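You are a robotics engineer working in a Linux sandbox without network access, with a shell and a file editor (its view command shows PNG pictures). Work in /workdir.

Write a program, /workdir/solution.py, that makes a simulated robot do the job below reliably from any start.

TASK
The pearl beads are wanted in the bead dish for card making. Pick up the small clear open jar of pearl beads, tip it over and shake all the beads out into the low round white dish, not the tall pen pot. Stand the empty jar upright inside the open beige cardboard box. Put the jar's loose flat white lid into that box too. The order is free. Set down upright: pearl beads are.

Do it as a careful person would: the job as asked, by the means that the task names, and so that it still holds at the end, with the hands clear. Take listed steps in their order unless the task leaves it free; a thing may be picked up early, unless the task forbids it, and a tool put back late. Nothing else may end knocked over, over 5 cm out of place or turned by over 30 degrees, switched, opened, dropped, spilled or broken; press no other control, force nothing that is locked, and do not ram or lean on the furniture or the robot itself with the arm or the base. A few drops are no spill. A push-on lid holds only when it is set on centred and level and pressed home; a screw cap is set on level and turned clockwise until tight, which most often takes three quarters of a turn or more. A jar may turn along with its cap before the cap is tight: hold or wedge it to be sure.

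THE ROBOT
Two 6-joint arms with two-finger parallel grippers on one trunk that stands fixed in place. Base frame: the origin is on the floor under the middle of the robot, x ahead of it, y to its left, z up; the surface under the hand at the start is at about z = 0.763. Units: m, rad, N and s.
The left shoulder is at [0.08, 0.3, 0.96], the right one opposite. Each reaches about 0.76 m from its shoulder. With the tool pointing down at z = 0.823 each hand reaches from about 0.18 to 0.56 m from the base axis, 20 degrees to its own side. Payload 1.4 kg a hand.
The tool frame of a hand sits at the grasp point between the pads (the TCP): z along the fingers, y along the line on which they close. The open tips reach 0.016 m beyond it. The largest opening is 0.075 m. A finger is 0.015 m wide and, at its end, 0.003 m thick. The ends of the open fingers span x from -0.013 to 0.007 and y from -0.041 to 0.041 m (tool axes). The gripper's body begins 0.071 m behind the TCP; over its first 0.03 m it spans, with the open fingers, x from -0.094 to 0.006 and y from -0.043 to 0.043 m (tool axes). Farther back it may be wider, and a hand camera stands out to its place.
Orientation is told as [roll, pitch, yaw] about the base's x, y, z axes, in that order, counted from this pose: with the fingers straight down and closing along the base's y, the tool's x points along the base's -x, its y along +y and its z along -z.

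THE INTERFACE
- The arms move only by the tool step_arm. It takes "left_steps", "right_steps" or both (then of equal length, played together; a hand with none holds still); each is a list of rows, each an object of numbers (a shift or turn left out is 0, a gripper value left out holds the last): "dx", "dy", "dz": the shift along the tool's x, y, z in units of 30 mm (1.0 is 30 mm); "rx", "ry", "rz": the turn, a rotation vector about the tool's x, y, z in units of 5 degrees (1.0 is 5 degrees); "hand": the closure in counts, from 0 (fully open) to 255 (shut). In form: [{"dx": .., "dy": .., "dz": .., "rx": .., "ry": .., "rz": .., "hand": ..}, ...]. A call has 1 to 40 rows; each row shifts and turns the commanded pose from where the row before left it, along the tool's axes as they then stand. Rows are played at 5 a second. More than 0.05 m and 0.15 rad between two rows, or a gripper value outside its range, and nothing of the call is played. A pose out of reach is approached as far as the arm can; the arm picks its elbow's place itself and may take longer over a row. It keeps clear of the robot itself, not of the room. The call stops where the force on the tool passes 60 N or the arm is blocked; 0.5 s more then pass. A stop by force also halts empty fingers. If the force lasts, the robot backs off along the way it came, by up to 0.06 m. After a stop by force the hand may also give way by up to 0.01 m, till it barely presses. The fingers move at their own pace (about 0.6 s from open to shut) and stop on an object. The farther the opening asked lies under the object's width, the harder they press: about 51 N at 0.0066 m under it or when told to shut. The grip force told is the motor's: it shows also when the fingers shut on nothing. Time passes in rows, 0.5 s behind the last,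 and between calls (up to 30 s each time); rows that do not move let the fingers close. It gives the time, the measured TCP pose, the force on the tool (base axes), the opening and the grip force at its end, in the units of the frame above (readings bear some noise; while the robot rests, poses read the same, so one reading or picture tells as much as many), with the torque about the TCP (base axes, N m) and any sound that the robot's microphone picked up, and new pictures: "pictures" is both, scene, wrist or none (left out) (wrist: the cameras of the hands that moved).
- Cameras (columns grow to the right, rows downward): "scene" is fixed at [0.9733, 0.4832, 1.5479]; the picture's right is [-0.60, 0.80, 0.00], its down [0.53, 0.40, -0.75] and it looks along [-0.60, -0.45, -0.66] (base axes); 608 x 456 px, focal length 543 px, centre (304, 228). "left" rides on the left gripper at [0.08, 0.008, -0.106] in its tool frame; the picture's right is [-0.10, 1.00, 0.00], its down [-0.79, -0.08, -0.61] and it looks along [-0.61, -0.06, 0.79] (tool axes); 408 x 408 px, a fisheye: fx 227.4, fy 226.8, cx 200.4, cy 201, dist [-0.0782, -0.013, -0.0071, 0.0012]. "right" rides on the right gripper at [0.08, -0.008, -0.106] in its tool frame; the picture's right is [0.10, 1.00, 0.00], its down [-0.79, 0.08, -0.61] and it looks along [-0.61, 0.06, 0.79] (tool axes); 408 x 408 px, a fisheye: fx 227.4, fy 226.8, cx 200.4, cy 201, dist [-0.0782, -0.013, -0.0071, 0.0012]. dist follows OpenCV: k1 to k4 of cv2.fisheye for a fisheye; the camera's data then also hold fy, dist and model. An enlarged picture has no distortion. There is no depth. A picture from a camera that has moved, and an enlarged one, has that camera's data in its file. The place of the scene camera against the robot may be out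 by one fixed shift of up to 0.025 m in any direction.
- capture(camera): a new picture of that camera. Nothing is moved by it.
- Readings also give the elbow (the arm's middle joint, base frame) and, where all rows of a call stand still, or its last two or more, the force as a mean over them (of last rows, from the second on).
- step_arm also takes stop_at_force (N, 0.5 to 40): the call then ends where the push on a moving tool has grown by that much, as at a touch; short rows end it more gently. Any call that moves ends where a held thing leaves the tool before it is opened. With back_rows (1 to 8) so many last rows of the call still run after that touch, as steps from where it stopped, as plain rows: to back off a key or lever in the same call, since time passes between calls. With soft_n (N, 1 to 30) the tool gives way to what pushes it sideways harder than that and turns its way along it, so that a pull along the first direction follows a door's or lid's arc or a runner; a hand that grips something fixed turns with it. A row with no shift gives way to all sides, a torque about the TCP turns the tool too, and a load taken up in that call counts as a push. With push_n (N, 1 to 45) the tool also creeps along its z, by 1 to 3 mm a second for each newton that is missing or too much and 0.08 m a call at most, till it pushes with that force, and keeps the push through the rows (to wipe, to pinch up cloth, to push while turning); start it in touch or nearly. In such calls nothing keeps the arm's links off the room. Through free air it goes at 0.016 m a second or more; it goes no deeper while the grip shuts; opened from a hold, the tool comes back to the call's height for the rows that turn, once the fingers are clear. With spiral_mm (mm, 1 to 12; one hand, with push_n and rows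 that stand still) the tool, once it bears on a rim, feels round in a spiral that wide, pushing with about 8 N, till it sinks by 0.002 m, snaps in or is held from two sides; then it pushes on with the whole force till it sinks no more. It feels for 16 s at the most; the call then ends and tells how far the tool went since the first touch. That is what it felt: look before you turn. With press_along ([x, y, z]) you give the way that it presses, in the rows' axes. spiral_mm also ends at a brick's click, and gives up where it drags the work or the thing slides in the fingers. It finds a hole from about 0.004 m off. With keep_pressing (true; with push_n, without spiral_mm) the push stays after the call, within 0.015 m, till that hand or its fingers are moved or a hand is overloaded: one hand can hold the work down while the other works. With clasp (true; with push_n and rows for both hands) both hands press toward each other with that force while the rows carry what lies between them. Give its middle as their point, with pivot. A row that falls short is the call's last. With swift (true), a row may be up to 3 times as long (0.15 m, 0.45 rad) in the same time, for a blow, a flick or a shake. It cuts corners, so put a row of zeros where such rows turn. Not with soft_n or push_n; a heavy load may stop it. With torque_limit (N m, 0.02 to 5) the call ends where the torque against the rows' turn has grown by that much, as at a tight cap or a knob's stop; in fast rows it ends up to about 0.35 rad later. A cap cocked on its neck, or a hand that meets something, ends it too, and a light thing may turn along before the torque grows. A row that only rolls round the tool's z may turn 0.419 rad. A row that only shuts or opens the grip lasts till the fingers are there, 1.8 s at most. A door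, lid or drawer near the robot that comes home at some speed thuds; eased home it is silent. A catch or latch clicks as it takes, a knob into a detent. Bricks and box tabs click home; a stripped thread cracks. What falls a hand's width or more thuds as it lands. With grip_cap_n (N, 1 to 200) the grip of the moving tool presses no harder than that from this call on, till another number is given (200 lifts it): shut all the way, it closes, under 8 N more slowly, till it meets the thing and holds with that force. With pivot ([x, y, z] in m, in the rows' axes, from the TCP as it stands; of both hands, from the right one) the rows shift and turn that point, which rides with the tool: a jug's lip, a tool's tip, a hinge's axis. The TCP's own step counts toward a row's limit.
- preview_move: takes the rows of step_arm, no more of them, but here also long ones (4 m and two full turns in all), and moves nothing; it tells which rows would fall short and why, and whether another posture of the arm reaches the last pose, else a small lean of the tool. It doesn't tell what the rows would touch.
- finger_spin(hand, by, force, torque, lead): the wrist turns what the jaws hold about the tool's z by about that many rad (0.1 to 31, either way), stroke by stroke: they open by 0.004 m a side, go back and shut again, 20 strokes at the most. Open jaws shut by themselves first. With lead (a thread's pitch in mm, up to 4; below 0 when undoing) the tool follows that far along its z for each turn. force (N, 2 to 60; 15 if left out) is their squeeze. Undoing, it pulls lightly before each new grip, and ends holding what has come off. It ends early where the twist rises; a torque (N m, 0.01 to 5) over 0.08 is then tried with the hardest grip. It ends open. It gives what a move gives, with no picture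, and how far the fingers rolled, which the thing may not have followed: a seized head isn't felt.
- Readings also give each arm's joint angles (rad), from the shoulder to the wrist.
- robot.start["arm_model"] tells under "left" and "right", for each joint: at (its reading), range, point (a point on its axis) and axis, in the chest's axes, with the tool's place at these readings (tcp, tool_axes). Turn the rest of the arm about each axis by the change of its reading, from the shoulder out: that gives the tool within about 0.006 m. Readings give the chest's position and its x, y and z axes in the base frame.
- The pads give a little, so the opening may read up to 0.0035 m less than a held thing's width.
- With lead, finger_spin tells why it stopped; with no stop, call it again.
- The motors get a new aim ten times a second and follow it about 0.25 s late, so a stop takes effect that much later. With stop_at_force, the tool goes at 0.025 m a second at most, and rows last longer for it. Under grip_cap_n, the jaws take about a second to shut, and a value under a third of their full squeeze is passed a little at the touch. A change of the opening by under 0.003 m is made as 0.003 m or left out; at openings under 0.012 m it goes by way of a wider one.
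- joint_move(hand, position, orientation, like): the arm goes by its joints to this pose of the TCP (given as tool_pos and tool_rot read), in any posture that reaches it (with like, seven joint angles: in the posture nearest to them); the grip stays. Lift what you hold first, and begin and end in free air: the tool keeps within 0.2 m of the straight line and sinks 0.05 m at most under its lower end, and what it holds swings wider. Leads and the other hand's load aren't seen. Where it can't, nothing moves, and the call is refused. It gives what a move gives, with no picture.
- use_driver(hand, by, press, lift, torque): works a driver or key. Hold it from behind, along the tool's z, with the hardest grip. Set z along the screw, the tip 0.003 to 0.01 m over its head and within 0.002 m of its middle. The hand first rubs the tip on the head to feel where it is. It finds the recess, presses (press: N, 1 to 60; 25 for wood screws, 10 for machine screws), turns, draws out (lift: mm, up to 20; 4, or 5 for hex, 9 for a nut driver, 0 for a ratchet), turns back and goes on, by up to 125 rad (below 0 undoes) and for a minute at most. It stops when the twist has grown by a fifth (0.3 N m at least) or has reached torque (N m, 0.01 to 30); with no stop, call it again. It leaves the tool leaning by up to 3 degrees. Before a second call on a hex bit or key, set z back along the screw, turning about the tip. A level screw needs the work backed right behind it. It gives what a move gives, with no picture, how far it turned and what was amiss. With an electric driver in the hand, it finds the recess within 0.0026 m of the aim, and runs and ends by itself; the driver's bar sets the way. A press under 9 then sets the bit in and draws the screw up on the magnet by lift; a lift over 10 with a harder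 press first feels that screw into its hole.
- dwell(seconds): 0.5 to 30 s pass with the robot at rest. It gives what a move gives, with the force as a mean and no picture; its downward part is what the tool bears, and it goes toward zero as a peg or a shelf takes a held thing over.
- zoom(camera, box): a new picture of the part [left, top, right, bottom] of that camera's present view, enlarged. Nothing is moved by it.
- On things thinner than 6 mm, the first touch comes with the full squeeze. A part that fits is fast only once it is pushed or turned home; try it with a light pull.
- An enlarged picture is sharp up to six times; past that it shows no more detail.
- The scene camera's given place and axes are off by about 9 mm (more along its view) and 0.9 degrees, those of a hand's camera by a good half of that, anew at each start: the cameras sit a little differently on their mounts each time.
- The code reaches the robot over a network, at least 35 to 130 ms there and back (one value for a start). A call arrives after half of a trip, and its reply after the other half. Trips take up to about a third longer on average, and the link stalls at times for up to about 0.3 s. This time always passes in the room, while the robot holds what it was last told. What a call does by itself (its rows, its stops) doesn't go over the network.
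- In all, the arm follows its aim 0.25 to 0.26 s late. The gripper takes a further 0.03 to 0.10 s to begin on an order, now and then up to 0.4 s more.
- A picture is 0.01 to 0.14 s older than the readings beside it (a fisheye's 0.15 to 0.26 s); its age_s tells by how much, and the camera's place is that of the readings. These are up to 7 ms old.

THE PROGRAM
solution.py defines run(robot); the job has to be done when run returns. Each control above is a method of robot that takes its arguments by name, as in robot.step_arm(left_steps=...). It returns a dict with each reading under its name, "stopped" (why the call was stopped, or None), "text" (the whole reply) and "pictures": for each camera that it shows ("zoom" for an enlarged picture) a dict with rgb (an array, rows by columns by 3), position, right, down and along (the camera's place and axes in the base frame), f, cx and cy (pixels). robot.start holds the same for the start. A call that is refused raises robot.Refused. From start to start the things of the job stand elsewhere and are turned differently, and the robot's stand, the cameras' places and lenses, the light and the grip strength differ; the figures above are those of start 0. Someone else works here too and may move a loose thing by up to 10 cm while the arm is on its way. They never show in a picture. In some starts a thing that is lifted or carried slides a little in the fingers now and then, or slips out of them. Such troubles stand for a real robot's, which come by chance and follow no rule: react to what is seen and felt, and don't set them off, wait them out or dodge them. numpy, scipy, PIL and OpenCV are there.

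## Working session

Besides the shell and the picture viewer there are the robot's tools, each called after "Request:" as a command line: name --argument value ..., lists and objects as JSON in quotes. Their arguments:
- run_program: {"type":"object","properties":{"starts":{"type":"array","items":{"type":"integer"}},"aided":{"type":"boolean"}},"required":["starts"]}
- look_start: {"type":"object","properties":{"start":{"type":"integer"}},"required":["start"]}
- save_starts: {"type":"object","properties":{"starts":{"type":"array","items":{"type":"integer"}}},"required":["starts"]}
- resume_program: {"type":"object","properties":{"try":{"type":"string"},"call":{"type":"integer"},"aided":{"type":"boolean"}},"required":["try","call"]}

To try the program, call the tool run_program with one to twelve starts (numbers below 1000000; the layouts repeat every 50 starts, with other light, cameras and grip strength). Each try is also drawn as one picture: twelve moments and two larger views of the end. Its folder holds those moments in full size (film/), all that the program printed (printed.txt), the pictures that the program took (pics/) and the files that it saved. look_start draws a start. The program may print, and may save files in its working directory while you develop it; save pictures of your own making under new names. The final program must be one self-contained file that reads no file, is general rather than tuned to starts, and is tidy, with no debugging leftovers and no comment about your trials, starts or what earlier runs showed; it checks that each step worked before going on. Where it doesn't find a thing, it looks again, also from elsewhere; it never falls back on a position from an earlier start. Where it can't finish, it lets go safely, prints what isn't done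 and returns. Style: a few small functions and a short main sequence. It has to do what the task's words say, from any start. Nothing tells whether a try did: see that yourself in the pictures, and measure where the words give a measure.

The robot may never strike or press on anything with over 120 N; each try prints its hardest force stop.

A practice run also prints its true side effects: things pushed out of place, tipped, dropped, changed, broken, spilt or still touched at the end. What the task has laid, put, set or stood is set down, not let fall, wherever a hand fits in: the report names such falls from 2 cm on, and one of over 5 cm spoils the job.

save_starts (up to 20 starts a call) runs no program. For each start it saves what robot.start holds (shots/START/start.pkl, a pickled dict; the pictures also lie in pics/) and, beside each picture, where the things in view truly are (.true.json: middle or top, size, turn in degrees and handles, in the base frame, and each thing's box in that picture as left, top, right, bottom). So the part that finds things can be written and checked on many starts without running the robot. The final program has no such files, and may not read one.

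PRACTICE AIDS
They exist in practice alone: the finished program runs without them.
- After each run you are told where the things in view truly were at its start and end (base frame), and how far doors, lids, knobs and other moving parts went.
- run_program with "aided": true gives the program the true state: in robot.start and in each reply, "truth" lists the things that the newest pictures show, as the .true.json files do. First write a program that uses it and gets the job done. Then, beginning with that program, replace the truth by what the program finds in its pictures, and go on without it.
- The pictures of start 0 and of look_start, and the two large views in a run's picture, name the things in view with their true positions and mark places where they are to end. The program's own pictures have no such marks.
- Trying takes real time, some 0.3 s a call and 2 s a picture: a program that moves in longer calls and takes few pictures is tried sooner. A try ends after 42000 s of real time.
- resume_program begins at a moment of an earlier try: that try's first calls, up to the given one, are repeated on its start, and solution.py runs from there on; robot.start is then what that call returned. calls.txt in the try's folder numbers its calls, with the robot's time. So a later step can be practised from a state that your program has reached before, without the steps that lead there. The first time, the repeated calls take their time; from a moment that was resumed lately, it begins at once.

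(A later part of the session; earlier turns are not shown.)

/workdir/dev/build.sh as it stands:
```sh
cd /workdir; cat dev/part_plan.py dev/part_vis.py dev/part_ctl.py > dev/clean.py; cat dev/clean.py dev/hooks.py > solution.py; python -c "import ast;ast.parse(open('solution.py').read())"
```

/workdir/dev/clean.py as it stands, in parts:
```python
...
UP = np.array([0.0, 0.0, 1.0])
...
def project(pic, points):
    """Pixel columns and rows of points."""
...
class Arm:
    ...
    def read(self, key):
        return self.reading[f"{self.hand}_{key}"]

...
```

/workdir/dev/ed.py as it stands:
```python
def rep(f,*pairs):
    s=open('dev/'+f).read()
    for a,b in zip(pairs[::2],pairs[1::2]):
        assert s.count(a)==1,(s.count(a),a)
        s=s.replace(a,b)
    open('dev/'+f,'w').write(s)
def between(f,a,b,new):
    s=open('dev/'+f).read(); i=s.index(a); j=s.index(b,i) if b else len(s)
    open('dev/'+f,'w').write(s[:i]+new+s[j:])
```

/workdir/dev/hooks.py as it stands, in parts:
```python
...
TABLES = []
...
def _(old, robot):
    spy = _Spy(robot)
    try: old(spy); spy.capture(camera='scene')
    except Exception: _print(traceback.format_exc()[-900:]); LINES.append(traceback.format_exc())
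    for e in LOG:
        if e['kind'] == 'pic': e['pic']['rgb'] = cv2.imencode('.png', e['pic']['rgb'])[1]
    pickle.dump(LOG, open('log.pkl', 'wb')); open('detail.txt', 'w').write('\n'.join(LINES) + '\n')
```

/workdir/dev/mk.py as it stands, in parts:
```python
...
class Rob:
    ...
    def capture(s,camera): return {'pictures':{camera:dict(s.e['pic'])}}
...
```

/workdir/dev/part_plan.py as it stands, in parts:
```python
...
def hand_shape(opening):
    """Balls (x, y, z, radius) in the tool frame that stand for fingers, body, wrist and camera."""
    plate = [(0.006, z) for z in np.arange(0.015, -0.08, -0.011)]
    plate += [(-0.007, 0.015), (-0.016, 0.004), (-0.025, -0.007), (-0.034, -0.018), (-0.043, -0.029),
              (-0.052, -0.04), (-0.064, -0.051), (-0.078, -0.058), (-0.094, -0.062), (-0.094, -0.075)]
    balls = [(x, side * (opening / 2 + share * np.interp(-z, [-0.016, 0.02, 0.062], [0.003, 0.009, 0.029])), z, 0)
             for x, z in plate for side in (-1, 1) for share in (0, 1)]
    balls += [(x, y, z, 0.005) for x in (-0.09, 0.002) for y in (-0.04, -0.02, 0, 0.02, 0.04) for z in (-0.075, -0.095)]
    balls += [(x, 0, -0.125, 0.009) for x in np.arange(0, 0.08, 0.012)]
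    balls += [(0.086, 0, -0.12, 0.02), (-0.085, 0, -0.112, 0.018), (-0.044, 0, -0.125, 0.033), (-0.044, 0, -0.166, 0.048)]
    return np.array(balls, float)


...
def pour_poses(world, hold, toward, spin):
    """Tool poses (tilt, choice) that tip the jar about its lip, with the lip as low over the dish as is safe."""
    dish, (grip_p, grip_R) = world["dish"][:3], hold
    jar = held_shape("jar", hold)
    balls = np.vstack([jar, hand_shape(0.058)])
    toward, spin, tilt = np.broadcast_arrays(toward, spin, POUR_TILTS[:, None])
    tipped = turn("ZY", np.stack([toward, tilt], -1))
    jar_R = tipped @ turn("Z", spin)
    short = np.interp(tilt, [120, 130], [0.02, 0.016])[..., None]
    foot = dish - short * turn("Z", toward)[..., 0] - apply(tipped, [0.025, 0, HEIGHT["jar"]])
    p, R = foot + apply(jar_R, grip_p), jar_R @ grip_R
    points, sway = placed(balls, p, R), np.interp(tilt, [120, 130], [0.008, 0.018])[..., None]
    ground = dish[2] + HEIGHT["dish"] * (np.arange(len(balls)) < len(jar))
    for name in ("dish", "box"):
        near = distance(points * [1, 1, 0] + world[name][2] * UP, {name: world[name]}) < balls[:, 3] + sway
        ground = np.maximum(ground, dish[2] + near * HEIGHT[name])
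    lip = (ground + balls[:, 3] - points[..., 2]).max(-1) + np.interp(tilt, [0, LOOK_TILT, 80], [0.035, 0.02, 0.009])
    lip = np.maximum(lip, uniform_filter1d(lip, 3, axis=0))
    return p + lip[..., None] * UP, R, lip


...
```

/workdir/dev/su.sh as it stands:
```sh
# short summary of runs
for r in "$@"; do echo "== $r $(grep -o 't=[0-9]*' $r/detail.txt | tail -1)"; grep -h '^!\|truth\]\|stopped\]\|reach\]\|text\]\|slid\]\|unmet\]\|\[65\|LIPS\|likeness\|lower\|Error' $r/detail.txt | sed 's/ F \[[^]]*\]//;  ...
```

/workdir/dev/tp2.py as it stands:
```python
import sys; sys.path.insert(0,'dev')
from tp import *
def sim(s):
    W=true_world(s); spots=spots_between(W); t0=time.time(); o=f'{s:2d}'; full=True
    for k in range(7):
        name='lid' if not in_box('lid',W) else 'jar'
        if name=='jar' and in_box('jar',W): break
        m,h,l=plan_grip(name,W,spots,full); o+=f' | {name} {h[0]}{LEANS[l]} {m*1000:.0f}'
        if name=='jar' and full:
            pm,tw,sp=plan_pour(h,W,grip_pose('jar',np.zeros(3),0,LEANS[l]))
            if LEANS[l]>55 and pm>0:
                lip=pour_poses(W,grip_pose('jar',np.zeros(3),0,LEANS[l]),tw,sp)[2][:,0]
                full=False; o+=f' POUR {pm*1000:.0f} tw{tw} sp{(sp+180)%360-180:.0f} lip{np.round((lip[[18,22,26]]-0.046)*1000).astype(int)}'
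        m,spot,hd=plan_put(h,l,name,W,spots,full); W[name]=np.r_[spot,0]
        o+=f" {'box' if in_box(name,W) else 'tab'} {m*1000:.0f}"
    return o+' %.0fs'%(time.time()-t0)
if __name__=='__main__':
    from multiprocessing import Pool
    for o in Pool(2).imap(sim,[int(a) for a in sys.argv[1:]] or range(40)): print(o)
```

View /workdir/runs/020_start89/two.png

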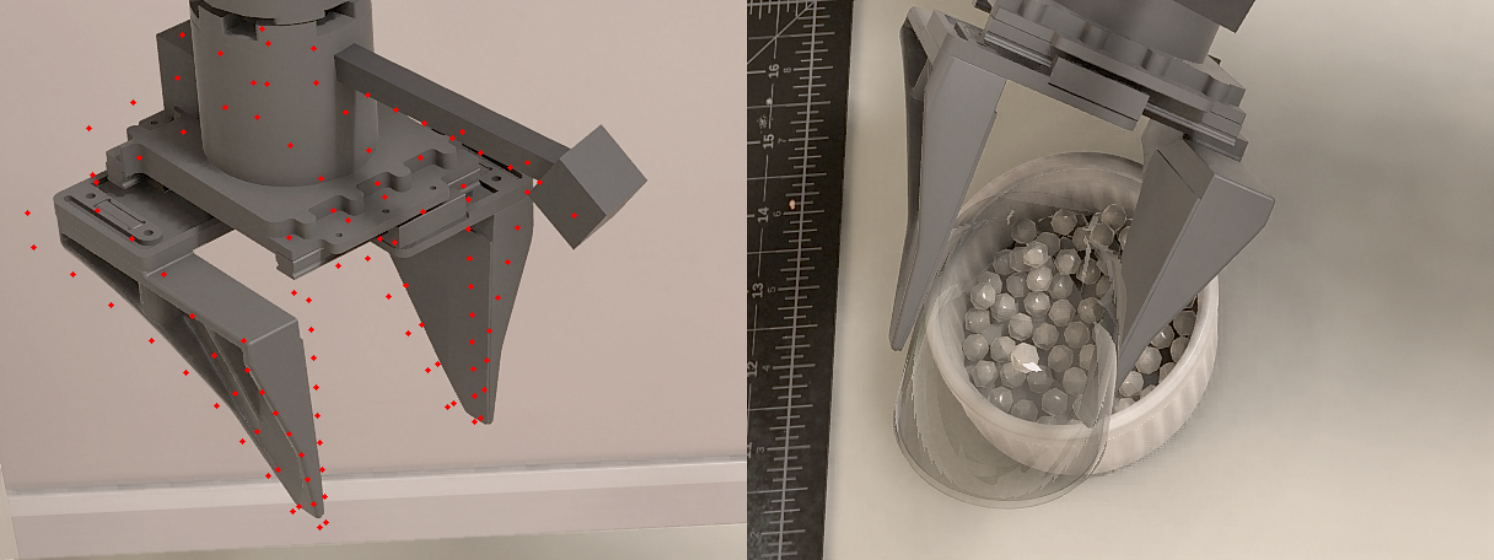

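```bash
cd /workdir && cat > dev/tmp.py <<'E'
exec(open('dev/ed.py').read())
between('part_plan.py','    plate = [(0.006, z)','    balls = [(x, side *','''    plate = [*np.linspace((0.006, 0.015), (0.006, -0.073), 9), *np.linspace((-0.007, 0.015), (-0.094, -0.062), 10), (-0.094, -0.075)]
''')
rep('part_plan.py','''    balls = np.vstack([jar, hand_shape(0.058)])
''','''    balls = np.vstack([jar + [0, 0, 0, 0.003], hand_shape(0.058)])
''','[0.035, 0.02, 0.009]','[0.032, 0.017, 0.006]')
E
python dev/tmp.py && bash dev/build.sh && time python dev/tp2.py | sed 's/tw[-0-9.]* //'
```

```text
 0 | lid r33 18 box 18 | jar l57 16 POUR 20 sp10 lip[14 16 43] box 11 4s
 1 | lid r40 16 box 16 | jar l57 16 POUR 18 sp-20 lip[15 22 46] tab 16 | jar r33 15 box 16 6s
 2 | lid l26 18 box 18 | jar l57 16 POUR 19 sp15 lip[15 18 45] box 13 6s
 3 | lid r26 18 box 18 | jar l57 16 POUR 20 sp-10 lip[14 16 43] box 13 5s
 4 | lid r26 18 box 18 | jar l57 16 POUR 18 sp-20 lip[15 22 46] tab 18 | jar r18 18 box 18 6s
 5 | lid l40 16 box 16 | jar l57 16 POUR 19 sp-15 lip[15 18 45] tab 16 | jar r33 15 box 16 6s
 6 | lid r18 12 box 12 | jar l57 16 POUR 19 sp15 lip[15 18 45] tab 18 | jar r33 16 box 17 5s
 7 | lid r26 18 box 18 | jar l57 16 POUR 19 sp-15 lip[15 18 45] tab 18 | jar r0 18 box 18 6s
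 8 | lid r26 18 box 18 | jar l57 16 POUR 20 sp10 lip[14 16 43] tab 18 | jar r18 18 box 18 6s
 9 | lid r46 11 box 12 | jar l57 16 POUR 20 sp10 lip[14 16 43] tab 16 | jar r33 15 box 16 5s
10 | lid r33 18 box 18 | jar l57 16 POUR 19 sp15 lip[15 18 45] box 10 5s
11 | lid r46 15 box 15 | jar l57 16 POUR 20 sp-10 lip[14 16 43] tab 16 | jar r33 15 box 16 5s
12 | lid r33 18 box 18 | jar l57 16 POUR 20 sp-10 lip[14 16 43] tab 18 | jar r10 18 box 18 7s
13 | lid r26 15 box 16 | jar l57 16 POUR 20 sp-10 lip[14 16 43] tab 16 | jar r18 15 box 15 5s
14 | lid r33 18 box 18 | jar l57 16 POUR 19 sp-15 lip[15 18 45] box 12 4s
15 | lid r26 18 box 18 | jar l57 16 POUR 20 sp-10 lip[14 16 43] box 13 5s
16 | lid r40 15 box 16 | jar l57 16 POUR 19 sp-15 lip[15 18 45] box 10 4s
17 | lid r18 18 box 18 | jar l57 16 POUR 19 sp-15 lip[15 18 45] tab 18 | jar r18 18 box 18 6s
18 | lid r33 18 box 18 | jar l57 16 POUR 19 sp-15 lip[15 18 45] tab 18 | jar r10 18 box 18 6s
19 | lid r33 18 box 18 | jar l57 16 POUR 20 sp-10 lip[14 16 43] box 13 5s
20 | lid r18 18 box 18 | jar l57 16 POUR 19 sp15 lip[15 18 45] box 15 5s
21 | lid r26 15 box 17 | jar l57 16 POUR 20 sp-10 lip[14 16 43] box 13 5s
22 | lid l40 16 box 17 | jar l57 16 POUR 20 sp-10 lip[14 16 43] box 13 4s
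23 | lid r33 16 box 16 | jar l57 16 POUR 19 sp-15 lip[15 18 45] tab 16 | jar r33 15 box 16 4s
24 | lid r46 9 box 10 | jar l57 16 POUR 18 sp-20 lip[15 22 46] tab 10 | jar r33 9 box 10 4s
25 | lid r33 17 box 18 | jar l57 16 POUR 20 sp-10 lip[14 16 43] tab 17 | jar r26 16 box 17 5s
26 | lid r40 6 box 7 | jar l57 16 POUR 18 sp20 lip[15 22 46] tab 8 | jar r33 7 box 8 6s
27 | lid r33 18 box 18 | jar r57 6 tab 18 | jar l57 16 POUR 20 sp-10 lip[14 16 43] tab 18 | jar r18 18 box 18 11s
28 | lid r33 18 box 18 | jar l57 16 POUR 18 sp-20 lip[15 22 46] box 13 4s
29 | lid r33 18 box 18 | jar l57 16 POUR 19 sp-15 lip[15 18 45] tab 18 | jar r26 18 box 18 6s
30 | lid r33 18 box 18 | jar l57 16 POUR 17 sp-25 lip[15 25 56] tab 18 | jar r26 18 box 18 5s
31 | lid r33 18 box 18 | jar l57 16 POUR 19 sp-15 lip[15 18 45] tab 18 | jar r18 18 box 18 6s
32 | lid r46 5 box 6 | jar l57 13 POUR 14 sp35 lip[17 36 62] tab 8 | jar r33 7 box 8 5s
33 | lid r33 18 box 18 | jar l57 12 POUR 19 sp-15 lip[15 18 45] box 12 4s
34 | lid r18 18 box 18 | jar r57 16 POUR 18 sp20 lip[15 22 46] box 15 4s
35 | lid r40 18 box 18 | jar l57 16 POUR 19 sp15 lip[15 18 45] box 9 4s
36 | lid r26 18 box 18 | jar l62 3 POUR 22 sp10 lip[14 12 30] box 3 7s
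37 | lid r33 7 box 8 | jar l57 16 POUR 19 sp15 lip[15 18 45] tab 10 | jar r57 9 box 10 7s
38 | lid r26 18 box 18 | jar l57 16 POUR 17 sp25 lip[15 25 56] tab 18 | jar r26 18 box 18 5s
39 | lid r33 18 box 18 | jar r52 16 tab 18 | jar l57 16 POUR 17 sp-25 lip[15 25 56] tab 18 | jar r18 18 box 18 12s
real	1m52.806s
user	3m5.704s
sys	0m27.658s
```

```bash
cd /workdir && cat > dev/tmp.py <<'E'
exec(open('dev/ed.py').read())
rep('hooks.py','''    try: old(spy); spy.capture(camera='scene')
''','''    try:
        old(spy); pic = spy.capture(camera='scene')['pictures']['scene']
        for n in ('jar', 'dish'):
            if n in TABLES[0].world:
                u, v = project(pic, TABLES[0].world[n][:3] - TABLES[0].scene_error + 0.03 * UP); u, v = int(np.clip(u, 45, 563)), int(np.clip(v, 45, 411))
                cv2.imwrite(f'end_{n}.png', spy.zoom(camera='scene', box=[u - 45, v - 45, u + 45, v + 45])['pictures']['zoom']['rgb'][..., ::-1])
''')
E
python dev/tmp.py && bash dev/build.sh; cat > dev/su2.sh <<'E'
cd /workdir; bash dev/su.sh runs/$1_* | grep -v "reach\]\|text\]\|lower " | sed 's/\[truth\] //; s/ moved by//; s/ tilt 0$//; s/Trouble: the //; s/bead likeness/b/' | tr '\n' ' ' | sed 's/== runs/\n/g'; echo; grep -c "reach\]" runs/$1_*/detail.txt | grep -v ":0" | tr '\n' ' '; grep -h "lower " runs/$1_*/detail.txt | sed 's/ F \[[^]]*\]//' | awk '{printf "%s %s/%s/%s; ", substr($3,1,1),$8,$13,$15}'
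E
```

```text
(no output)
```

Request:
run_program --starts '[102,105,110,111,112,113,114,115,116,117,119,121]' --aided true

```text
start 102: the program ran to its end; ended at 192 s after 122 calls; force stops 0; side effects: none; picture: runs/021_start102/film.png
truly, at the start (base frame, m): pearl beads jar middle [0.536, 0.175, 0.796], turned 180.0 degrees; bead dish middle [0.427, 0.373, 0.786], turned -141.0 degrees; card box top [0.418, 0.01, 0.765], turned -79.0 degrees; jar lid middle [0.413, 0.148, 0.769], turned -89.0 degrees; card box middle [0.418, 0.01, 0.793], turned -79.0 degrees; cover of the winter card middle [0.698, 0.332, 0.767], turned to -0.0 degrees (shut 0.0, open 170.0); gift tag middle [0.729, 0.176, 0.773], turned -123.0 degrees; press cover plate middle [0.762, -0.336, 0.806], turned to 0.0 degrees (shut 0.0, open 108.0); craft mat middle [0.75, 0.353, 0.765], turned -89.0 degrees; press bed middle [0.764, -0.335, 0.798], slid to 0.0 (shut 0.0, open 0.25); paper sheet middle [0.627, 0.607, 0.765], its own corners [[0.605, 0.733, 0.764], [0.503, 0.638, 0.764], [0.65, 0.48, 0.767], [0.752, 0.575, 0.767]], 100% lying open; paper sheet middle [0.63, 0.611, 0.765], its own corners [[0.605, 0.737, 0.764], [0.505, 0.64, 0.764], [0.655, 0.485, 0.767], [0.755, 0.582, 0.767]], 100% lying open; gift tag middle [0.745, 0.488, 0.776], turned -76.0 degrees; gift tag middle [0.809, 0.205, 0.774], turned -130.0 degrees; gift tag middle [0.821, 0.419, 0.773], turned -69.0 degrees; gift tag middle [0.835, 0.271, 0.779], turned -125.0 degrees
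truly, at the end (base frame, m): pearl beads jar middle [0.456, 0.0, 0.8], turned 134.0 degrees; bead dish middle [0.427, 0.373, 0.786], turned -141.0 degrees; card box top [0.422, 0.009, 0.765], turned -78.0 degrees; jar lid middle [0.383, -0.005, 0.773], turned -105.0 degrees; card box middle [0.422, 0.009, 0.793], turned -78.0 degrees
truly, parts that move: cover of the winter card turns from 0 (shut) to 170 (open) degrees: -0 at the start, -0 to -0 on the way, -0 at the end; press cover plate turns from 0 (shut) to 108 (open) degrees: 0 at the start, 0 to 0 on the way, 0 at the end; press bed slides from 0 (shut) to 250 (open) mm: 0 at the start, 0 to 0 on the way, 0 at the end

start 105: the program ran to its end; ended at 203 s after 127 calls; force stops 0; side effects: none; picture: runs/021_start105/film.png
truly, at the start (base frame, m): pearl beads jar middle [0.492, 0.058, 0.789], turned -79.0 degrees; bead dish middle [0.433, 0.326, 0.779], turned 148.0 degrees; card box top [0.553, -0.119, 0.757], turned -37.0 degrees; jar lid middle [0.474, 0.161, 0.762], turned -83.0 degrees; card box middle [0.553, -0.119, 0.786], turned -37.0 degrees; cover of the winter card middle [0.738, 0.373, 0.759], turned to -0.0 degrees (shut 0.0, open 170.0); gift tag middle [0.785, 0.221, 0.765], turned -117.0 degrees; craft mat middle [0.788, 0.399, 0.757], turned -83.0 degrees; paper sheet middle [0.639, 0.639, 0.757], its own corners [[0.604, 0.762, 0.756], [0.512, 0.657, 0.756], [0.675, 0.515, 0.759], [0.767, 0.621, 0.759]], 100% lying open; paper sheet middle [0.642, 0.644, 0.758], its own corners [[0.603, 0.766, 0.756], [0.514, 0.659, 0.756], [0.68, 0.521, 0.759], [0.769, 0.628, 0.759]], 100% lying open
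truly, at the end (base frame, m): pearl beads jar middle [0.559, -0.172, 0.793], turned -105.0 degrees; bead dish middle [0.433, 0.326, 0.779], turned 148.0 degrees; card box top [0.553, -0.119, 0.757], turned -37.0 degrees; jar lid middle [0.557, -0.102, 0.766], turned -103.0 degrees; card box middle [0.553, -0.119, 0.786], turned -37.0 degrees
truly, parts that move: cover of the winter card turns from 0 (shut) to 170 (open) degrees: -0 at the start, -0 to -0 on the way, -0 at the end; press cover plate turns from 0 (shut) to 108 (open) degrees: 0 at the start, 0 to 0 on the way, 0 at the end; press bed slides from 0 (shut) to 250 (open) mm: 0 at the start, 0 to 0 on the way, 0 at the end; press crank turns from 0 (shut) to 1800 (open) degrees: 0 at the start, 0 to 0 on the way, 0 at the end; press roller turns from 0 (shut) to 360 (open) degrees: -0 at the start, -0 to -0 on the way, -0 at the end; roller bearings slides from 0 (shut) to 3 (open) mm: -0 at the start, -0 to -0 on the way, -0 at the end

start 110: the program ran to its end; ended at 268 s after 177 calls; force stops 0; side effects: none; picture: runs/021_start110/film.png
truly, at the start (base frame, m): pearl beads jar middle [0.555, 0.006, 0.783], turned 16.0 degrees; bead dish middle [0.427, 0.255, 0.773], turned -145.0 degrees; card box top [0.508, -0.226, 0.751], turned 49.0 degrees; jar lid middle [0.5, 0.108, 0.756], turned -91.0 degrees; card box middle [0.508, -0.226, 0.78], turned 49.0 degrees; cover of the winter card middle [0.79, 0.285, 0.753], turned to -0.0 degrees (shut 0.0, open 170.0); paper sheet middle [0.726, 0.561, 0.752], its own corners [[0.707, 0.688, 0.75], [0.602, 0.596, 0.75], [0.746, 0.434, 0.753], [0.85, 0.527, 0.753]], 100% lying open; paper sheet middle [0.729,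 0.566, 0.752], its own corners [[0.707, 0.692, 0.75], [0.604, 0.597, 0.75], [0.751, 0.439, 0.753], [0.854, 0.534, 0.753]], 100% lying open
truly, at the end (base frame, m): pearl beads jar middle [0.549, -0.271, 0.787], turned -60.0 degrees; bead dish middle [0.427, 0.255, 0.773], turned -145.0 degrees; card box top [0.508, -0.226, 0.751], turned 49.0 degrees; jar lid middle [0.496, -0.199, 0.76], turned -62.0 degrees; card box middle [0.508, -0.226, 0.78], turned 49.0 degrees
truly, parts that move: cover of the winter card turns from 0 (shut) to 170 (open) degrees: -0 at the start, -0 to -0 on the way, -0 at the end; press cover plate turns from 0 (shut) to 108 (open) degrees: 0 at the start, 0 to 0 on the way, 0 at the end; press bed slides from 0 (shut) to 250 (open) mm: 0 at the start, 0 to 0 on the way, 0 at the end; press crank turns from 0 (shut) to 1800 (open) degrees: 0 at the start, 0 to 0 on the way, 0 at the end; press roller turns from 0 (shut) to 360 (open) degrees: -0 at the start, -0 to -0 on the way, -0 at the end
#126 Trouble: the jar is not where it was

start 111: the program ran to its end; ended at 298 s after 193 calls; force stops 0; side effects: none; picture: runs/021_start111/film.png
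truly, at the start (base frame, m): pearl beads jar middle [0.524, 0.076, 0.794], turned -162.0 degrees; bead dish middle [0.474, 0.389, 0.784], turned 166.0 degrees; card box top [0.582, -0.11, 0.763], turned 157.0 degrees; jar lid middle [0.486, 0.196, 0.767], turned -83.0 degrees; card box middle [0.582, -0.11, 0.791], turned 157.0 degrees; cover of the winter card middle [0.75, 0.409, 0.765], turned to -0.0 degrees (shut 0.0, open 170.0); gift tag middle [0.797, 0.257, 0.771], turned -117.0 degrees; craft mat middle [0.799, 0.435, 0.763], turned -83.0 degrees
truly, at the end (base frame, m): pearl beads jar middle [0.557, -0.172, 0.798], turned -138.0 degrees; bead dish middle [0.474, 0.394, 0.784], turned 164.0 degrees; card box top [0.583, -0.11, 0.763], turned 157.0 degrees; jar lid middle [0.596, -0.105, 0.771], turned -146.0 degrees; card box middle [0.583, -0.11, 0.791], turned 157.0 degrees
truly, parts that move: cover of the winter card turns from 0 (shut) to 170 (open) degrees: -0 at the start, -0 to -0 on the way, -0 at the end; press cover plate turns from 0 (shut) to 108 (open) degrees: 0 at the start, 0 to 0 on the way, 0 at the end; press bed slides from 0 (shut) to 250 (open) mm: 0 at the start, 0 to 0 on the way, 0 at the end; press crank turns from 0 (shut) to 1800 (open) degrees: 0 at the start, 0 to 0 on the way, 0 at the end; press roller turns from 0 (shut) to 360 (open) degrees: -0 at the start, -0 to -0 on the way, -0 at the end; floating hinge of the press cover slides from 0 (shut) to 1 (open) mm: -0.3 at the start, -0.3 to -0.3 on the way, -0.3 at the end

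start 112: the program ran to its end; ended at 257 s after 169 calls; force stops 0; side effects: none; picture: runs/021_start112/film.png
truly, at the start (base frame, m): pearl beads jar middle [0.617, -0.05, 0.797], turned 138.0 degrees; bead dish middle [0.485, 0.206, 0.787], turned 1.0 degrees; card box top [0.47, -0.206, 0.766], turned 1.0 degrees; jar lid middle [0.421, 0.093, 0.77], turned -90.0 degrees; card box middle [0.47, -0.206, 0.794], turned 1.0 degrees; cover of the winter card middle [0.709, 0.271, 0.768], turned to -0.0 degrees (shut 0.0, open 170.0); paper sheet middle [0.643, 0.547, 0.766], its own corners [[0.623, 0.674, 0.764], [0.519, 0.58, 0.764], [0.664, 0.42, 0.767], [0.768, 0.513, 0.767]], 100% lying open; paper sheet middle [0.646, 0.551, 0.766], its own corners [[0.623, 0.678, 0.765], [0.521, 0.582, 0.765], [0.669, 0.425, 0.768], [0.771, 0.521, 0.768]], 100% lying open; craft mat middle [0.762, 0.291, 0.766], turned -90.0 degrees; press cover plate middle [0.761, -0.398, 0.807], turned to 0.0 degrees (shut 0.0, open 108.0); press bed middle [0.764, -0.397, 0.799], slid to 0.0 (shut 0.0, open 0.25); gift tag middle [0.737, 0.115, 0.774], turned -124.0 degrees; gift tag middle [0.759, 0.427, 0.777], turned -77.0 degrees; gift tag middle [0.833, 0.356, 0.774], turned -70.0 degrees
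truly, at the end (base frame, m): pearl beads jar middle [0.471, -0.265, 0.801], turned -161.0 degrees; bead dish middle [0.485, 0.206, 0.787], turned 1.0 degrees; card box top [0.47, -0.206, 0.766], turned 1.0 degrees; jar lid middle [0.48, -0.176, 0.774], turned -123.0 degrees; card box middle [0.47, -0.206, 0.794], turned 1.0 degrees
truly, parts that move: cover of the winter card turns from 0 (shut) to 170 (open) degrees: -0 at the start, -0 to -0 on the way, -0 at the end; press cover plate turns from 0 (shut) to 108 (open) degrees: 0 at the start, 0 to 0 on the way, 0 at the end; press bed slides from 0 (shut) to 250 (open) mm: 0 at the start, 0 to 0 on the way, 0 at the end; press crank turns from 0 (shut) to 1800 (open) degrees: 0 at the start, 0 to 0 on the way, 0 at the end; press roller turns from 0 (shut) to 360 (open) degrees: -0 at the start, -0 to -0 on the way, -0 at the end
#122 Trouble: the jar is not where it was

start 113: the program ran to its end; ended at 268 s after 175 calls; force stops 0; side effects: none; picture: runs/021_start113/film.png
truly, at the start (base frame, m): pearl beads jar middle [0.628, -0.048, 0.792], turned -83.0 degrees; bead dish middle [0.499, 0.206, 0.782], turned -100.0 degrees; card box top [0.593, -0.244, 0.76], turned -176.0 degrees; jar lid middle [0.477, 0.054, 0.765], turned -93.0 degrees; card box middle [0.593, -0.244, 0.789], turned -176.0 degrees; paper sheet middle [0.722, 0.497, 0.76], its own corners [[0.708, 0.625, 0.759], [0.6, 0.537, 0.759], [0.736, 0.369, 0.762], [0.844, 0.457, 0.762]], 100% lying open; paper sheet middle [0.725, 0.501, 0.761], its own corners [[0.708, 0.629, 0.759], [0.602, 0.538, 0.759], [0.742, 0.374, 0.762], [0.848, 0.464, 0.762]], 100% lying open; cover of the winter card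 middle [0.774, 0.219, 0.762], turned to -0.0 degrees (shut 0.0, open 170.0); press cover plate middle [0.792, -0.453, 0.801], turned to 0.0 degrees (shut 0.0, open 108.0); press bed middle [0.795, -0.452, 0.793], slid to 0.0 (shut 0.0, open 0.25)
truly, at the end (base frame, m): pearl beads jar middle [0.597, -0.287, 0.796], turned 171.0 degrees; bead dish middle [0.499, 0.206, 0.782], turned -100.0 degrees; card box top [0.593, -0.244, 0.76], turned -176.0 degrees; jar lid middle [0.576, -0.214, 0.769], turned -124.0 degrees; card box middle [0.593, -0.244, 0.789], turned -176.0 degrees
truly, parts that move: cover of the winter card turns from 0 (shut) to 170 (open) degrees: -0 at the start, -0 to -0 on the way, -0 at the end; press cover plate turns from 0 (shut) to 108 (open) degrees: 0 at the start, 0 to 0 on the way, 0 at the end; press bed slides from 0 (shut) to 250 (open) mm: 0 at the start, 0 to 0 on the way, 0 at the end; press crank turns from 0 (shut) to 1800 (open) degrees: 0 at the start, 0 to 0 on the way, 0 at the end; press roller turns from 0 (shut) to 360 (open) degrees: -0 at the start, -0 to -0 on the way, -0 at the end; roller bearings slides from 0 (shut) to 3 (open) mm: -0 at the start, -0 to -0 on the way, -0 at the end
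#131 Trouble: the jar is not where it was

start 114: the program ran to its end; ended at 214 s after 140 calls; force stops 0; side effects: none; picture: runs/021_start114/film.png
truly, at the start (base frame, m): pearl beads jar middle [0.569, 0.063, 0.787], turned -17.0 degrees; bead dish middle [0.429, 0.277, 0.777], turned -117.0 degrees; card box top [0.592, -0.144, 0.755], turned 50.0 degrees; jar lid middle [0.423, 0.075, 0.76], turned -87.0 degrees; card box middle [0.592, -0.144, 0.784], turned 50.0 degrees; cover of the winter card middle [0.702, 0.268, 0.757], turned to -0.0 degrees (shut 0.0, open 170.0); paper sheet middle [0.623, 0.54, 0.756], its own corners [[0.596, 0.666, 0.754], [0.497, 0.567, 0.754], [0.649, 0.415, 0.757], [0.748, 0.513, 0.757]], 100% lying open; paper sheet middle [0.625, 0.545, 0.756], its own corners [[0.596, 0.67, 0.754], [0.499, 0.569, 0.754], [0.655, 0.42, 0.757], [0.752, 0.52, 0.757]], 100% lying open; craft mat middle [0.754, 0.291, 0.755], turned -87.0 degrees; gift tag middle [0.744, 0.426, 0.766], turned -74.0 degrees; gift tag middle [0.738, 0.114, 0.764], turned -121.0 degrees; press cover plate middle [0.788, -0.397, 0.796], turned to 0.0 degrees (shut 0.0, open 108.0); press bed middle [0.791, -0.396, 0.788], slid to 0.0 (shut 0.0, open 0.25); gift tag middle [0.822, 0.359, 0.763], turned -67.0 degrees
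truly, at the end (base frame, m): pearl beads jar middle [0.567, -0.117, 0.791], turned -33.0 degrees; bead dish middle [0.429, 0.277, 0.777], turned -117.0 degrees; card box top [0.592, -0.144, 0.755], turned 50.0 degrees; jar lid middle [0.629, -0.153, 0.764], turned -95.0 degrees; card box middle [0.592, -0.144, 0.784], turned 50.0 degrees; paper sheet middle [0.623, 0.54, 0.756], its own corners [[0.596, 0.666, 0.754], [0.497, 0.567, 0.754], [0.649, 0.415, 0.757], [0.748, 0.513, 0.757]], 100% lying open
truly, parts that move: cover of the winter card turns from 0 (shut) to 170 (open) degrees: -0 at the start, -0 to -0 on the way, -0 at the end; press cover plate turns from 0 (shut) to 108 (open) degrees: 0 at the start, 0 to 0 on the way, 0 at the end; press bed slides from 0 (shut) to 250 (open) mm: 0 at the start, 0 to 0 on the way, 0 at the end; press crank turns from 0 (shut) to 1800 (open) degrees: 0 at the start, 0 to 0 on the way, 0 at the end; press roller turns from 0 (shut) to 360 (open) degrees: -0 at the start, -0 to -0 on the way, -0 at the end; roller bearings slides from 0 (shut) to 3 (open) mm: -0 at the start, -0 to -0 on the way, -0 at the end; floating hinge of the press cover slides from 0 (shut) to 1 (open) mm: -0.3 at the start, -0.3 to -0.3 on the way, -0.3 at the end
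#14 Trouble: the lid stands elsewhere

start 115: the program ran to its end; ended at 192 s after 124 calls; force stops 0; side effects: none; picture: runs/021_start115/film.png
truly, at the start (base frame, m): pearl beads jar middle [0.599, 0.049, 0.79], turned -10.0 degrees; bead dish middle [0.464, 0.289, 0.78], turned 175.0 degrees; card box top [0.475, -0.209, 0.759], turned -29.0 degrees; jar lid middle [0.485, 0.071, 0.763], turned -88.0 degrees; card box middle [0.475, -0.209, 0.787], turned -29.0 degrees; cover of the winter card middle [0.768, 0.259, 0.761], turned to -0.0 degrees (shut 0.0, open 170.0); paper sheet middle [0.693, 0.532, 0.759], its own corners [[0.669, 0.658, 0.757], [0.568, 0.562, 0.757], [0.718, 0.406, 0.76], [0.819, 0.503, 0.76]], 100% lying open; paper sheet middle [0.696, 0.537, 0.759], its own corners [[0.669, 0.662, 0.758], [0.57, 0.563, 0.758], [0.723, 0.411, 0.761], [0.822, 0.51, 0.761]], 100% lying open; craft mat middle [0.82, 0.28, 0.759], turned -88.0 degrees; gift tag middle [0.812, 0.416, 0.769], turned -75.0 degrees
truly, at the end (base frame, m): pearl beads jar middle [0.469, -0.263, 0.794], turned -38.0 degrees; bead dish middle [0.464, 0.289, 0.78], turned 175.0 degrees; card box top [0.475, -0.209, 0.759], turned -29.0 degrees; jar lid middle [0.501, -0.193, 0.767], turned -139.0 degrees; card box middle [0.475, -0.209, 0.787], turned -29.0 degrees
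truly, parts that move: cover of the winter card turns from 0 (shut) to 170 (open) degrees: -0 at the start, -0 to -0 on the way, -0 at the end; press cover plate turns from 0 (shut) to 108 (open) degrees: 0 at the start, 0 to 0 on the way, 0 at the end; press bed slides from 0 (shut) to 250 (open) mm: 0 at the start, 0 to 0 on the way, 0 at the end

start 116: the program ran to its end; ended at 221 s after 152 calls; force stops 0; side effects: something was spilt; picture: runs/021_start116/film.png
truly, at the start (base frame, m): pearl beads jar middle [0.553, 0.089, 0.788], turned 119.0 degrees; bead dish middle [0.428, 0.285, 0.778], turned 148.0 degrees; card box top [0.627, -0.122, 0.757], turned -130.0 degrees; jar lid middle [0.463, 0.092, 0.761], turned -89.0 degrees; card box middle [0.627, -0.122, 0.785], turned -130.0 degrees; cover of the winter card middle [0.745, 0.279, 0.759], turned to -0.0 degrees (shut 0.0, open 170.0); paper sheet middle [0.672, 0.552, 0.757], its own corners [[0.648, 0.679, 0.756], [0.547, 0.582, 0.756], [0.696, 0.426, 0.759], [0.797, 0.523, 0.759]], 100% lying open; paper sheet middle [0.674, 0.557, 0.757], its own corners [[0.648, 0.683, 0.756], [0.549, 0.584, 0.756], [0.701, 0.431, 0.759], [0.8, 0.53, 0.759]], 100% lying open; craft mat middle [0.797, 0.3, 0.757], turned -89.0 degrees; gift tag middle [0.79, 0.436, 0.768], turned -75.0 degrees; gift tag middle [0.778, 0.123, 0.765], turned -122.0 degrees; press cover plate middle [0.818, -0.388, 0.798], turned to 0.0 degrees (shut 0.0, open 108.0); press bed middle [0.82, -0.387, 0.79], slid to 0.0 (shut 0.0, open 0.25)
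truly, at the end (base frame, m): pearl beads jar middle [0.678, -0.148, 0.792], turned 100.0 degrees; bead dish middle [0.428, 0.285, 0.778], turned 148.0 degrees; card box top [0.627, -0.122, 0.757], turned -130.0 degrees; jar lid middle [0.605, -0.109, 0.765], turned -67.0 degrees; card box middle [0.627, -0.122, 0.785], turned -130.0 degrees
truly, parts that move: cover of the winter card turns from 0 (shut) to 170 (open) degrees: -0 at the start, -0 to -0 on the way, -0 at the end; press cover plate turns from 0 (shut) to 108 (open) degrees: 0 at the start, 0 to 0 on the way, 0 at the end; press bed slides from 0 (shut) to 250 (open) mm: 0 at the start, 0 to 0 on the way, 0 at the end; press crank turns from 0 (shut) to 1800 (open) degrees: 0 at the start, 0 to 0 on the way, 0 at the end; roller bearings slides from 0 (shut) to 3 (open) mm: -0 at the start, -0 to -0 on the way, -0 at the end; press roller turns from 0 (shut) to 360 (open) degrees: -0 at the start, -0 to -0 on the way, -0 at the end; floating hinge of the press cover slides from 0 (shut) to 1 (open) mm: -0.3 at the start, -0.3 to -0.3 on the way, -0.3 at the end

start 117: the program ran to its end; ended at 241 s after 158 calls; force stops 0; side effects: none; picture: runs/021_start117/film.png
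truly, at the start (base frame, m): pearl beads jar middle [0.583, -0.03, 0.79], turned 11.0 degrees; bead dish middle [0.403, 0.183, 0.78], turned 22.0 degrees; card box top [0.521, -0.212, 0.758], turned -7.0 degrees; jar lid middle [0.414, 0.075, 0.763], turned -87.0 degrees; card box middle [0.521, -0.212, 0.787], turned -7.0 degrees; cover of the winter card middle [0.694, 0.268, 0.76], turned to -0.0 degrees (shut 0.0, open 170.0); winter card middle [0.694, 0.268, 0.76], turned -87.0 degrees; paper sheet middle [0.615, 0.539, 0.759], its own corners [[0.588, 0.665, 0.757], [0.489, 0.567, 0.757], [0.641, 0.414, 0.76], [0.74, 0.512, 0.76]], 100% lying open; paper sheet middle [0.617, 0.544, 0.759], its own corners [[0.588, 0.669, 0.757], [0.491, 0.569, 0.757], [0.646, 0.419, 0.76], [0.743, 0.519, 0.76]], 100% lying open; craft mat middle [0.745, 0.29, 0.758], turned -87.0 degrees; gift tag middle [0.736, 0.425, 0.769], turned -74.0 degrees; gift tag middle [0.729, 0.112, 0.767], turned -121.0 degrees; press cover plate middle [0.778, -0.398, 0.799], turned to 0.0 degrees (shut 0.0, open 108.0); press bed middle [0.78, -0.397, 0.791], slid to 0.0 (shut 0.0, open 0.25); gift tag middle [0.814, 0.358, 0.766], turned -67.0 degrees
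truly, at the end (base frame, m): pearl beads jar middle [0.52, -0.265, 0.794], turned 47.0 degrees; bead dish middle [0.403, 0.183, 0.78], turned 22.0 degrees; card box top [0.524, -0.216, 0.758], turned -7.0 degrees; jar lid middle [0.512, -0.184, 0.767], turned -166.0 degrees; card box middle [0.524, -0.216, 0.787], turned -7.0 degrees
truly, parts that move: cover of the winter card turns from 0 (shut) to 170 (open) degrees: -0 at the start, -0 to -0 on the way, -0 at the end; press cover plate turns from 0 (shut) to 108 (open) degrees: 0 at the start, 0 to 0 on the way, 0 at the end; press bed slides from 0 (shut) to 250 (open) mm: 0 at the start, 0 to 0 on the way, 0 at the end; press crank turns from 0 (shut) to 1800 (open) degrees: 0 at the start, 0 to 0 on the way, 0 at the end; roller bearings slides from 0 (shut) to 3 (open) mm: -0 at the start, -0 to -0 on the way, -0 at the end; press roller turns from 0 (shut) to 360 (open) degrees: -0 at the start, -0 to -0 on the way, -0 at the end; floating hinge of the press cover slides from 0 (shut) to 1 (open) mm: -0.3 at the start, -0.3 to -0.3 on the way, -0.3 at the end

start 119: the program ran to its end; ended at 247 s after 159 calls; force stops 0; side effects: none; picture: runs/021_start119/film.png
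truly, at the start (base frame, m): pearl beads jar middle [0.6, 0.01, 0.782], turned -178.0 degrees; bead dish middle [0.369, 0.277, 0.772], turned -86.0 degrees; card box top [0.464, -0.179, 0.75], turned 172.0 degrees; jar lid middle [0.421, 0.171, 0.755], turned -85.0 degrees; card box middle [0.464, -0.179, 0.779], turned 172.0 degrees; cover of the winter card middle [0.692, 0.375, 0.753], turned to -0.0 degrees (shut 0.0, open 170.0); gift tag middle [0.734, 0.222, 0.759], turned -119.0 degrees; craft mat middle [0.742, 0.4, 0.751], turned -85.0 degrees; press cover plate middle [0.805, -0.286, 0.792], turned to 0.0 degrees (shut 0.0, open 108.0); paper sheet middle [0.601, 0.644, 0.751], its own corners [[0.569, 0.768, 0.749], [0.475, 0.666, 0.749], [0.633, 0.519, 0.752], [0.728, 0.622, 0.752]], 100% lying open; gift tag middle [0.727, 0.535, 0.761], turned -71.0 degrees; press bed middle [0.808, -0.285, 0.784], slid to 0.0 (shut 0.0, open 0.25); paper sheet middle [0.604, 0.648, 0.751], its own corners [[0.569, 0.772, 0.75], [0.477, 0.668, 0.75], [0.638, 0.525, 0.753], [0.731, 0.629, 0.753]], 100% lying open; gift tag middle [0.812, 0.257, 0.76], turned -126.0 degrees
truly, at the end (base frame, m): pearl beads jar middle [0.475, -0.144, 0.786], turned 115.0 degrees; bead dish middle [0.369, 0.277, 0.772], turned -86.0 degrees; card box top [0.465, -0.179, 0.75], turned 172.0 degrees; jar lid middle [0.477, -0.21, 0.759], turned -160.0 degrees; card box middle [0.465, -0.179, 0.779], turned 172.0 degrees
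truly, parts that move: cover of the winter card turns from 0 (shut) to 170 (open) degrees: -0 at the start, -0 to -0 on the way, -0 at the end; press cover plate turns from 0 (shut) to 108 (open) degrees: 0 at the start, 0 to 0 on the way, 0 at the end; press bed slides from 0 (shut) to 250 (open) mm: 0 at the start, 0 to 0 on the way, 0 at the end; press crank turns from 0 (shut) to 1800 (open) degrees: 0 at the start, 0 to 0 on the way, 0 at the end; press roller turns from 0 (shut) to 360 (open) degrees: -0 at the start, -0 to -0 on the way, -0 at the end

start 121: the program ran to its end; ended at 188 s after 123 calls; force stops 0; side effects: none; picture: runs/021_start121/film.png
truly, at the start (base frame, m): pearl beads jar middle [0.459, 0.022, 0.792], turned -109.0 degrees; bead dish middle [0.348, 0.241, 0.782], turned 137.0 degrees; card box top [0.391, -0.168, 0.761], turned -131.0 degrees; jar lid middle [0.433, 0.102, 0.765], turned -93.0 degrees; card box middle [0.391, -0.168, 0.789], turned -131.0 degrees; cover of the winter card middle [0.73, 0.265, 0.763], turned to -0.0 degrees (shut 0.0, open 170.0); press cover plate middle [0.747, -0.406, 0.802], turned to 0.0 degrees (shut 0.0, open 108.0); press bed middle [0.749, -0.405, 0.794], slid to 0.0 (shut 0.0, open 0.25); paper sheet middle [0.679, 0.544, 0.761], its own corners [[0.666, 0.672, 0.76], [0.557, 0.584, 0.76], [0.693, 0.416, 0.763], [0.801, 0.504, 0.763]], 100% lying open; paper sheet middle [0.682, 0.548, 0.761], its own corners [[0.666, 0.676, 0.76], [0.559, 0.586, 0.76], [0.699, 0.421, 0.763], [0.805, 0.511, 0.763]], 100% lying open; craft mat middle [0.784, 0.282, 0.761], turned -93.0 degrees; gift tag middle [0.75, 0.108, 0.769], turned -127.0 degrees; gift tag middle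 [0.788, 0.418, 0.772], turned -80.0 degrees
truly, at the end (base frame, m): pearl beads jar middle [0.367, -0.146, 0.796], turned -120.0 degrees; bead dish middle [0.348, 0.241, 0.782], turned 137.0 degrees; card box top [0.393, -0.167, 0.761], turned -131.0 degrees; jar lid middle [0.426, -0.185, 0.769], turned -159.0 degrees; card box middle [0.393, -0.167, 0.789], turned -131.0 degrees
truly, parts that move: cover of the winter card turns from 0 (shut) to 170 (open) degrees: -0 at the start, -0 to -0 on the way, -0 at the end; press cover plate turns from 0 (shut) to 108 (open) degrees: 0 at the start, 0 to 0 on the way, 0 at the end; press bed slides from 0 (shut) to 250 (open) mm: 0 at the start, 0 to 0 on the way, 0 at the end
```

```bash
cd /workdir && bash dev/su2.sh 021
```

```text
/021_start102 t=182 #25 lid [5,-2,1] tilt 1 #39 lid [4,-1,-1] #39 box [4,-1,0] #40 lid [-9,3,0] #99 b 0.19 #100 LIPS [(99,-17,-3,19),(115,-17,-4,28),(130,-12,-3,50)] 
/021_start105 t=188 #27 lid [5,-3,1] tilt 1 #106 b 0.14 #107 LIPS [(98,-24,-2,15),(114,-25,-2,26),(130,-25,2,45)] 
/021_start110 t=260 #99 b 0.2 #100 LIPS [(97,-17,-1,16),(113,-16,-1,22),(128,-14,-1,42)] #108 jar [5,-1,-3] #124 jar [-50,14,0] ! #126 jar is not where it was #167 jar [-5,-3,0] 
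/021_start111 t=289 #40 lid [1,0,-3] #41 lid [-4,-3,0] #94 dish [0,3,0] #101 b 0.67 #102 LIPS [(101,-20,9,16),(116,-20,8,24),(128,-15,7,45)] #133 b 0.3 #134 LIPS [(101,-13,4,18),(117,-11,4,23),(131,-3,2,43)] #143 jar [2,-4,-3] #182 jar [-5,0,0] 
/021_start112 t=248 #96 b 0.22 #97 LIPS [(102,-22,0,12),(112,-22,-1,19),(128,-20,1,40)] #120 jar [-24,-66,0] ! #122 jar is not where it was #158 jar [-2,2,-2] 
/021_start113 t=258 #102 b 0.13 #103 LIPS [(100,-19,-3,23),(115,-17,-4,32),(130,-10,-4,52)] #127 jar [-37,44,0] ! #131 jar is not where it was #164 jar [-6,-2,0] 
/021_start114 t=197 ! #14 lid stands elsewhere #117 b 0.17 #118 LIPS [(99,-22,5,9),(114,-26,9,15),(130,-25,15,33)] 
/021_start115 t=178 #100 b 0.21 #101 LIPS [(101,-16,4,23),(117,-14,7,32),(131,-8,8,53)] 
/021_start116 t=213 #97 b 0.2 #98 LIPS [(98,-13,13,24),(113,-12,16,35),(129,-4,20,57)] #105 jar [1,-2,-2] 
/021_start117 t=232 #42 lid [1,-3,-1] #42 box [2,-5,0] #103 b 0.18 #104 LIPS [(100,-18,2,15),(115,-16,2,26),(130,-11,2,46)] 
/021_start119 t=232 #41 lid [0,0,-3] #69 [slid] jar [-2,0,-16] tilt 0.0 #72 [slid] jar [0,-1,0] tilt 0.0 #101 b 0.52 #102 LIPS [(100,-13,1,23),(116,-15,-1,41),(127,-11,-1,55)] #133 b 0.22 #134 LIPS [(101,-14,10,24),(116,-11,13,40),(127,-6,14,55)] #148 jar [1,-3,-2] #149 jar [-4,1,0] 
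/021_start121 t=175 #100 b 0.21 #101 LIPS [(101,-18,4,17),(116,-17,4,26),(131,-12,4,46)] #112 jar [2,-1,-2] 
runs/021_start111/detail.txt:3 l 0/4/1; j 7/4/1; l -1/4/1; j 6/3/3; l 3/4/2; j -1/-2/8; j 6/3/3; l 4/4/4; j 6/-1/7; j 3/4/1; l 3/4/3; j -2/0/3; j 4/3/3; l 3/3/2; j 7/-1/3; j 8/3/4; l 2/4/2; j 5/3/3; l -1/4/1; j 9/3/4; l 2/4/1; j 11/0/3; j 5/4/2; l 2/4/2; j 2/0/1; j 4/3/2; l 4/3/5; j 6/3/4; l 1/4/2; j 7/4/4; 
```

```bash
cd /workdir && for s in 116 114 119; do grep "pour\|POUR\|hold jar" runs/021_start$s/detail.txt | grep -v "check_hold\|sight<" | cut -c1-120 | sed 's/np.float64//g'; done; grep "calibrate" runs/021_start116/detail.txt | cut -c1-80
```

```text
  #66   hold jar bel-true [-3, -4, 17] tilt bel 1 true 0
  #66 POUR left 0 ((0.01909254980675966), (-90.13247426868689), np.int64(15))
  #69   hold jar bel-true [0, -6, 4] tilt bel 49 true 47
  #71   => pour dish 0.67 d [6, -4, -11] off [3, -9, 6]
  #73   => pour dish 0.65 d [1, 1, 0] off [4, -8, 6]
  #96   hold jar bel-true [-1, -2, 3] tilt bel 70 true 68
  #129   hold jar bel-true [-3, 9, 12] tilt bel 2 true 1
  #131   hold jar bel-true [0, 2, 8] tilt bel 1 true 1
  #85   hold jar bel-true [5, 0, -9] tilt bel 3 true 0
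  #85 POUR left 0 ((0.019781566059892775), (82.52416023073027), np.int64(-15))
  #88   hold jar bel-true [3, 0, -4] tilt bel 49 true 49
  #90   => pour dish 0.64 d [-10, 6, 8] off [1, -1, -1]
  #92   => pour dish 0.63 d [-1, 0, 0] off [0, -1, -2]
  #116   hold jar bel-true [3, -1, -2] tilt bel 70 true 70
  #120   hold jar bel-true [7, 4, -8] tilt bel 1 true 4
  #69   hold jar bel-true [-1, -3, 11] tilt bel 1 true 2
  #69 POUR left 0 ((0.018069839701510382), (81.98801436815474), np.int64(-15))
  #72   hold jar bel-true [2, 3, 3] tilt bel 49 true 45
  #74   => pour dish 0.64 d [-2, 8, -4] off [2, 3, 4]
  #76   => pour dish 0.62 d [-4, 6, 2] off [-2, 9, 6]
  #100   hold jar bel-true [2, 2, 3] tilt bel 71 true 66
  #102 POUR left 1 ((0.018295067871998003), (-89.5636151084877), np.int64(15))
  #105   hold jar bel-true [-1, -5, 2] tilt bel 49 true 46
  #107   => pour dish 0.59 d [8, -14, 0] off [5, -4, 6]
  #109   => pour dish 0.63 d [1, -3, -3] off [6, -8, 2]
  #132   hold jar bel-true [-1, -2, 1] tilt bel 70 true 67
  #136   hold jar bel-true [-3, -5, 8] tilt bel 1 true 4
  #1 calibrate<run<<module> fingers 0.88 d=[-6, -3, -3] [0. 0. 0.] 
  #2 calibrate<run<<module> fingers 0.83 d=[0, -1, 0] [0. 0. 0.] 
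```

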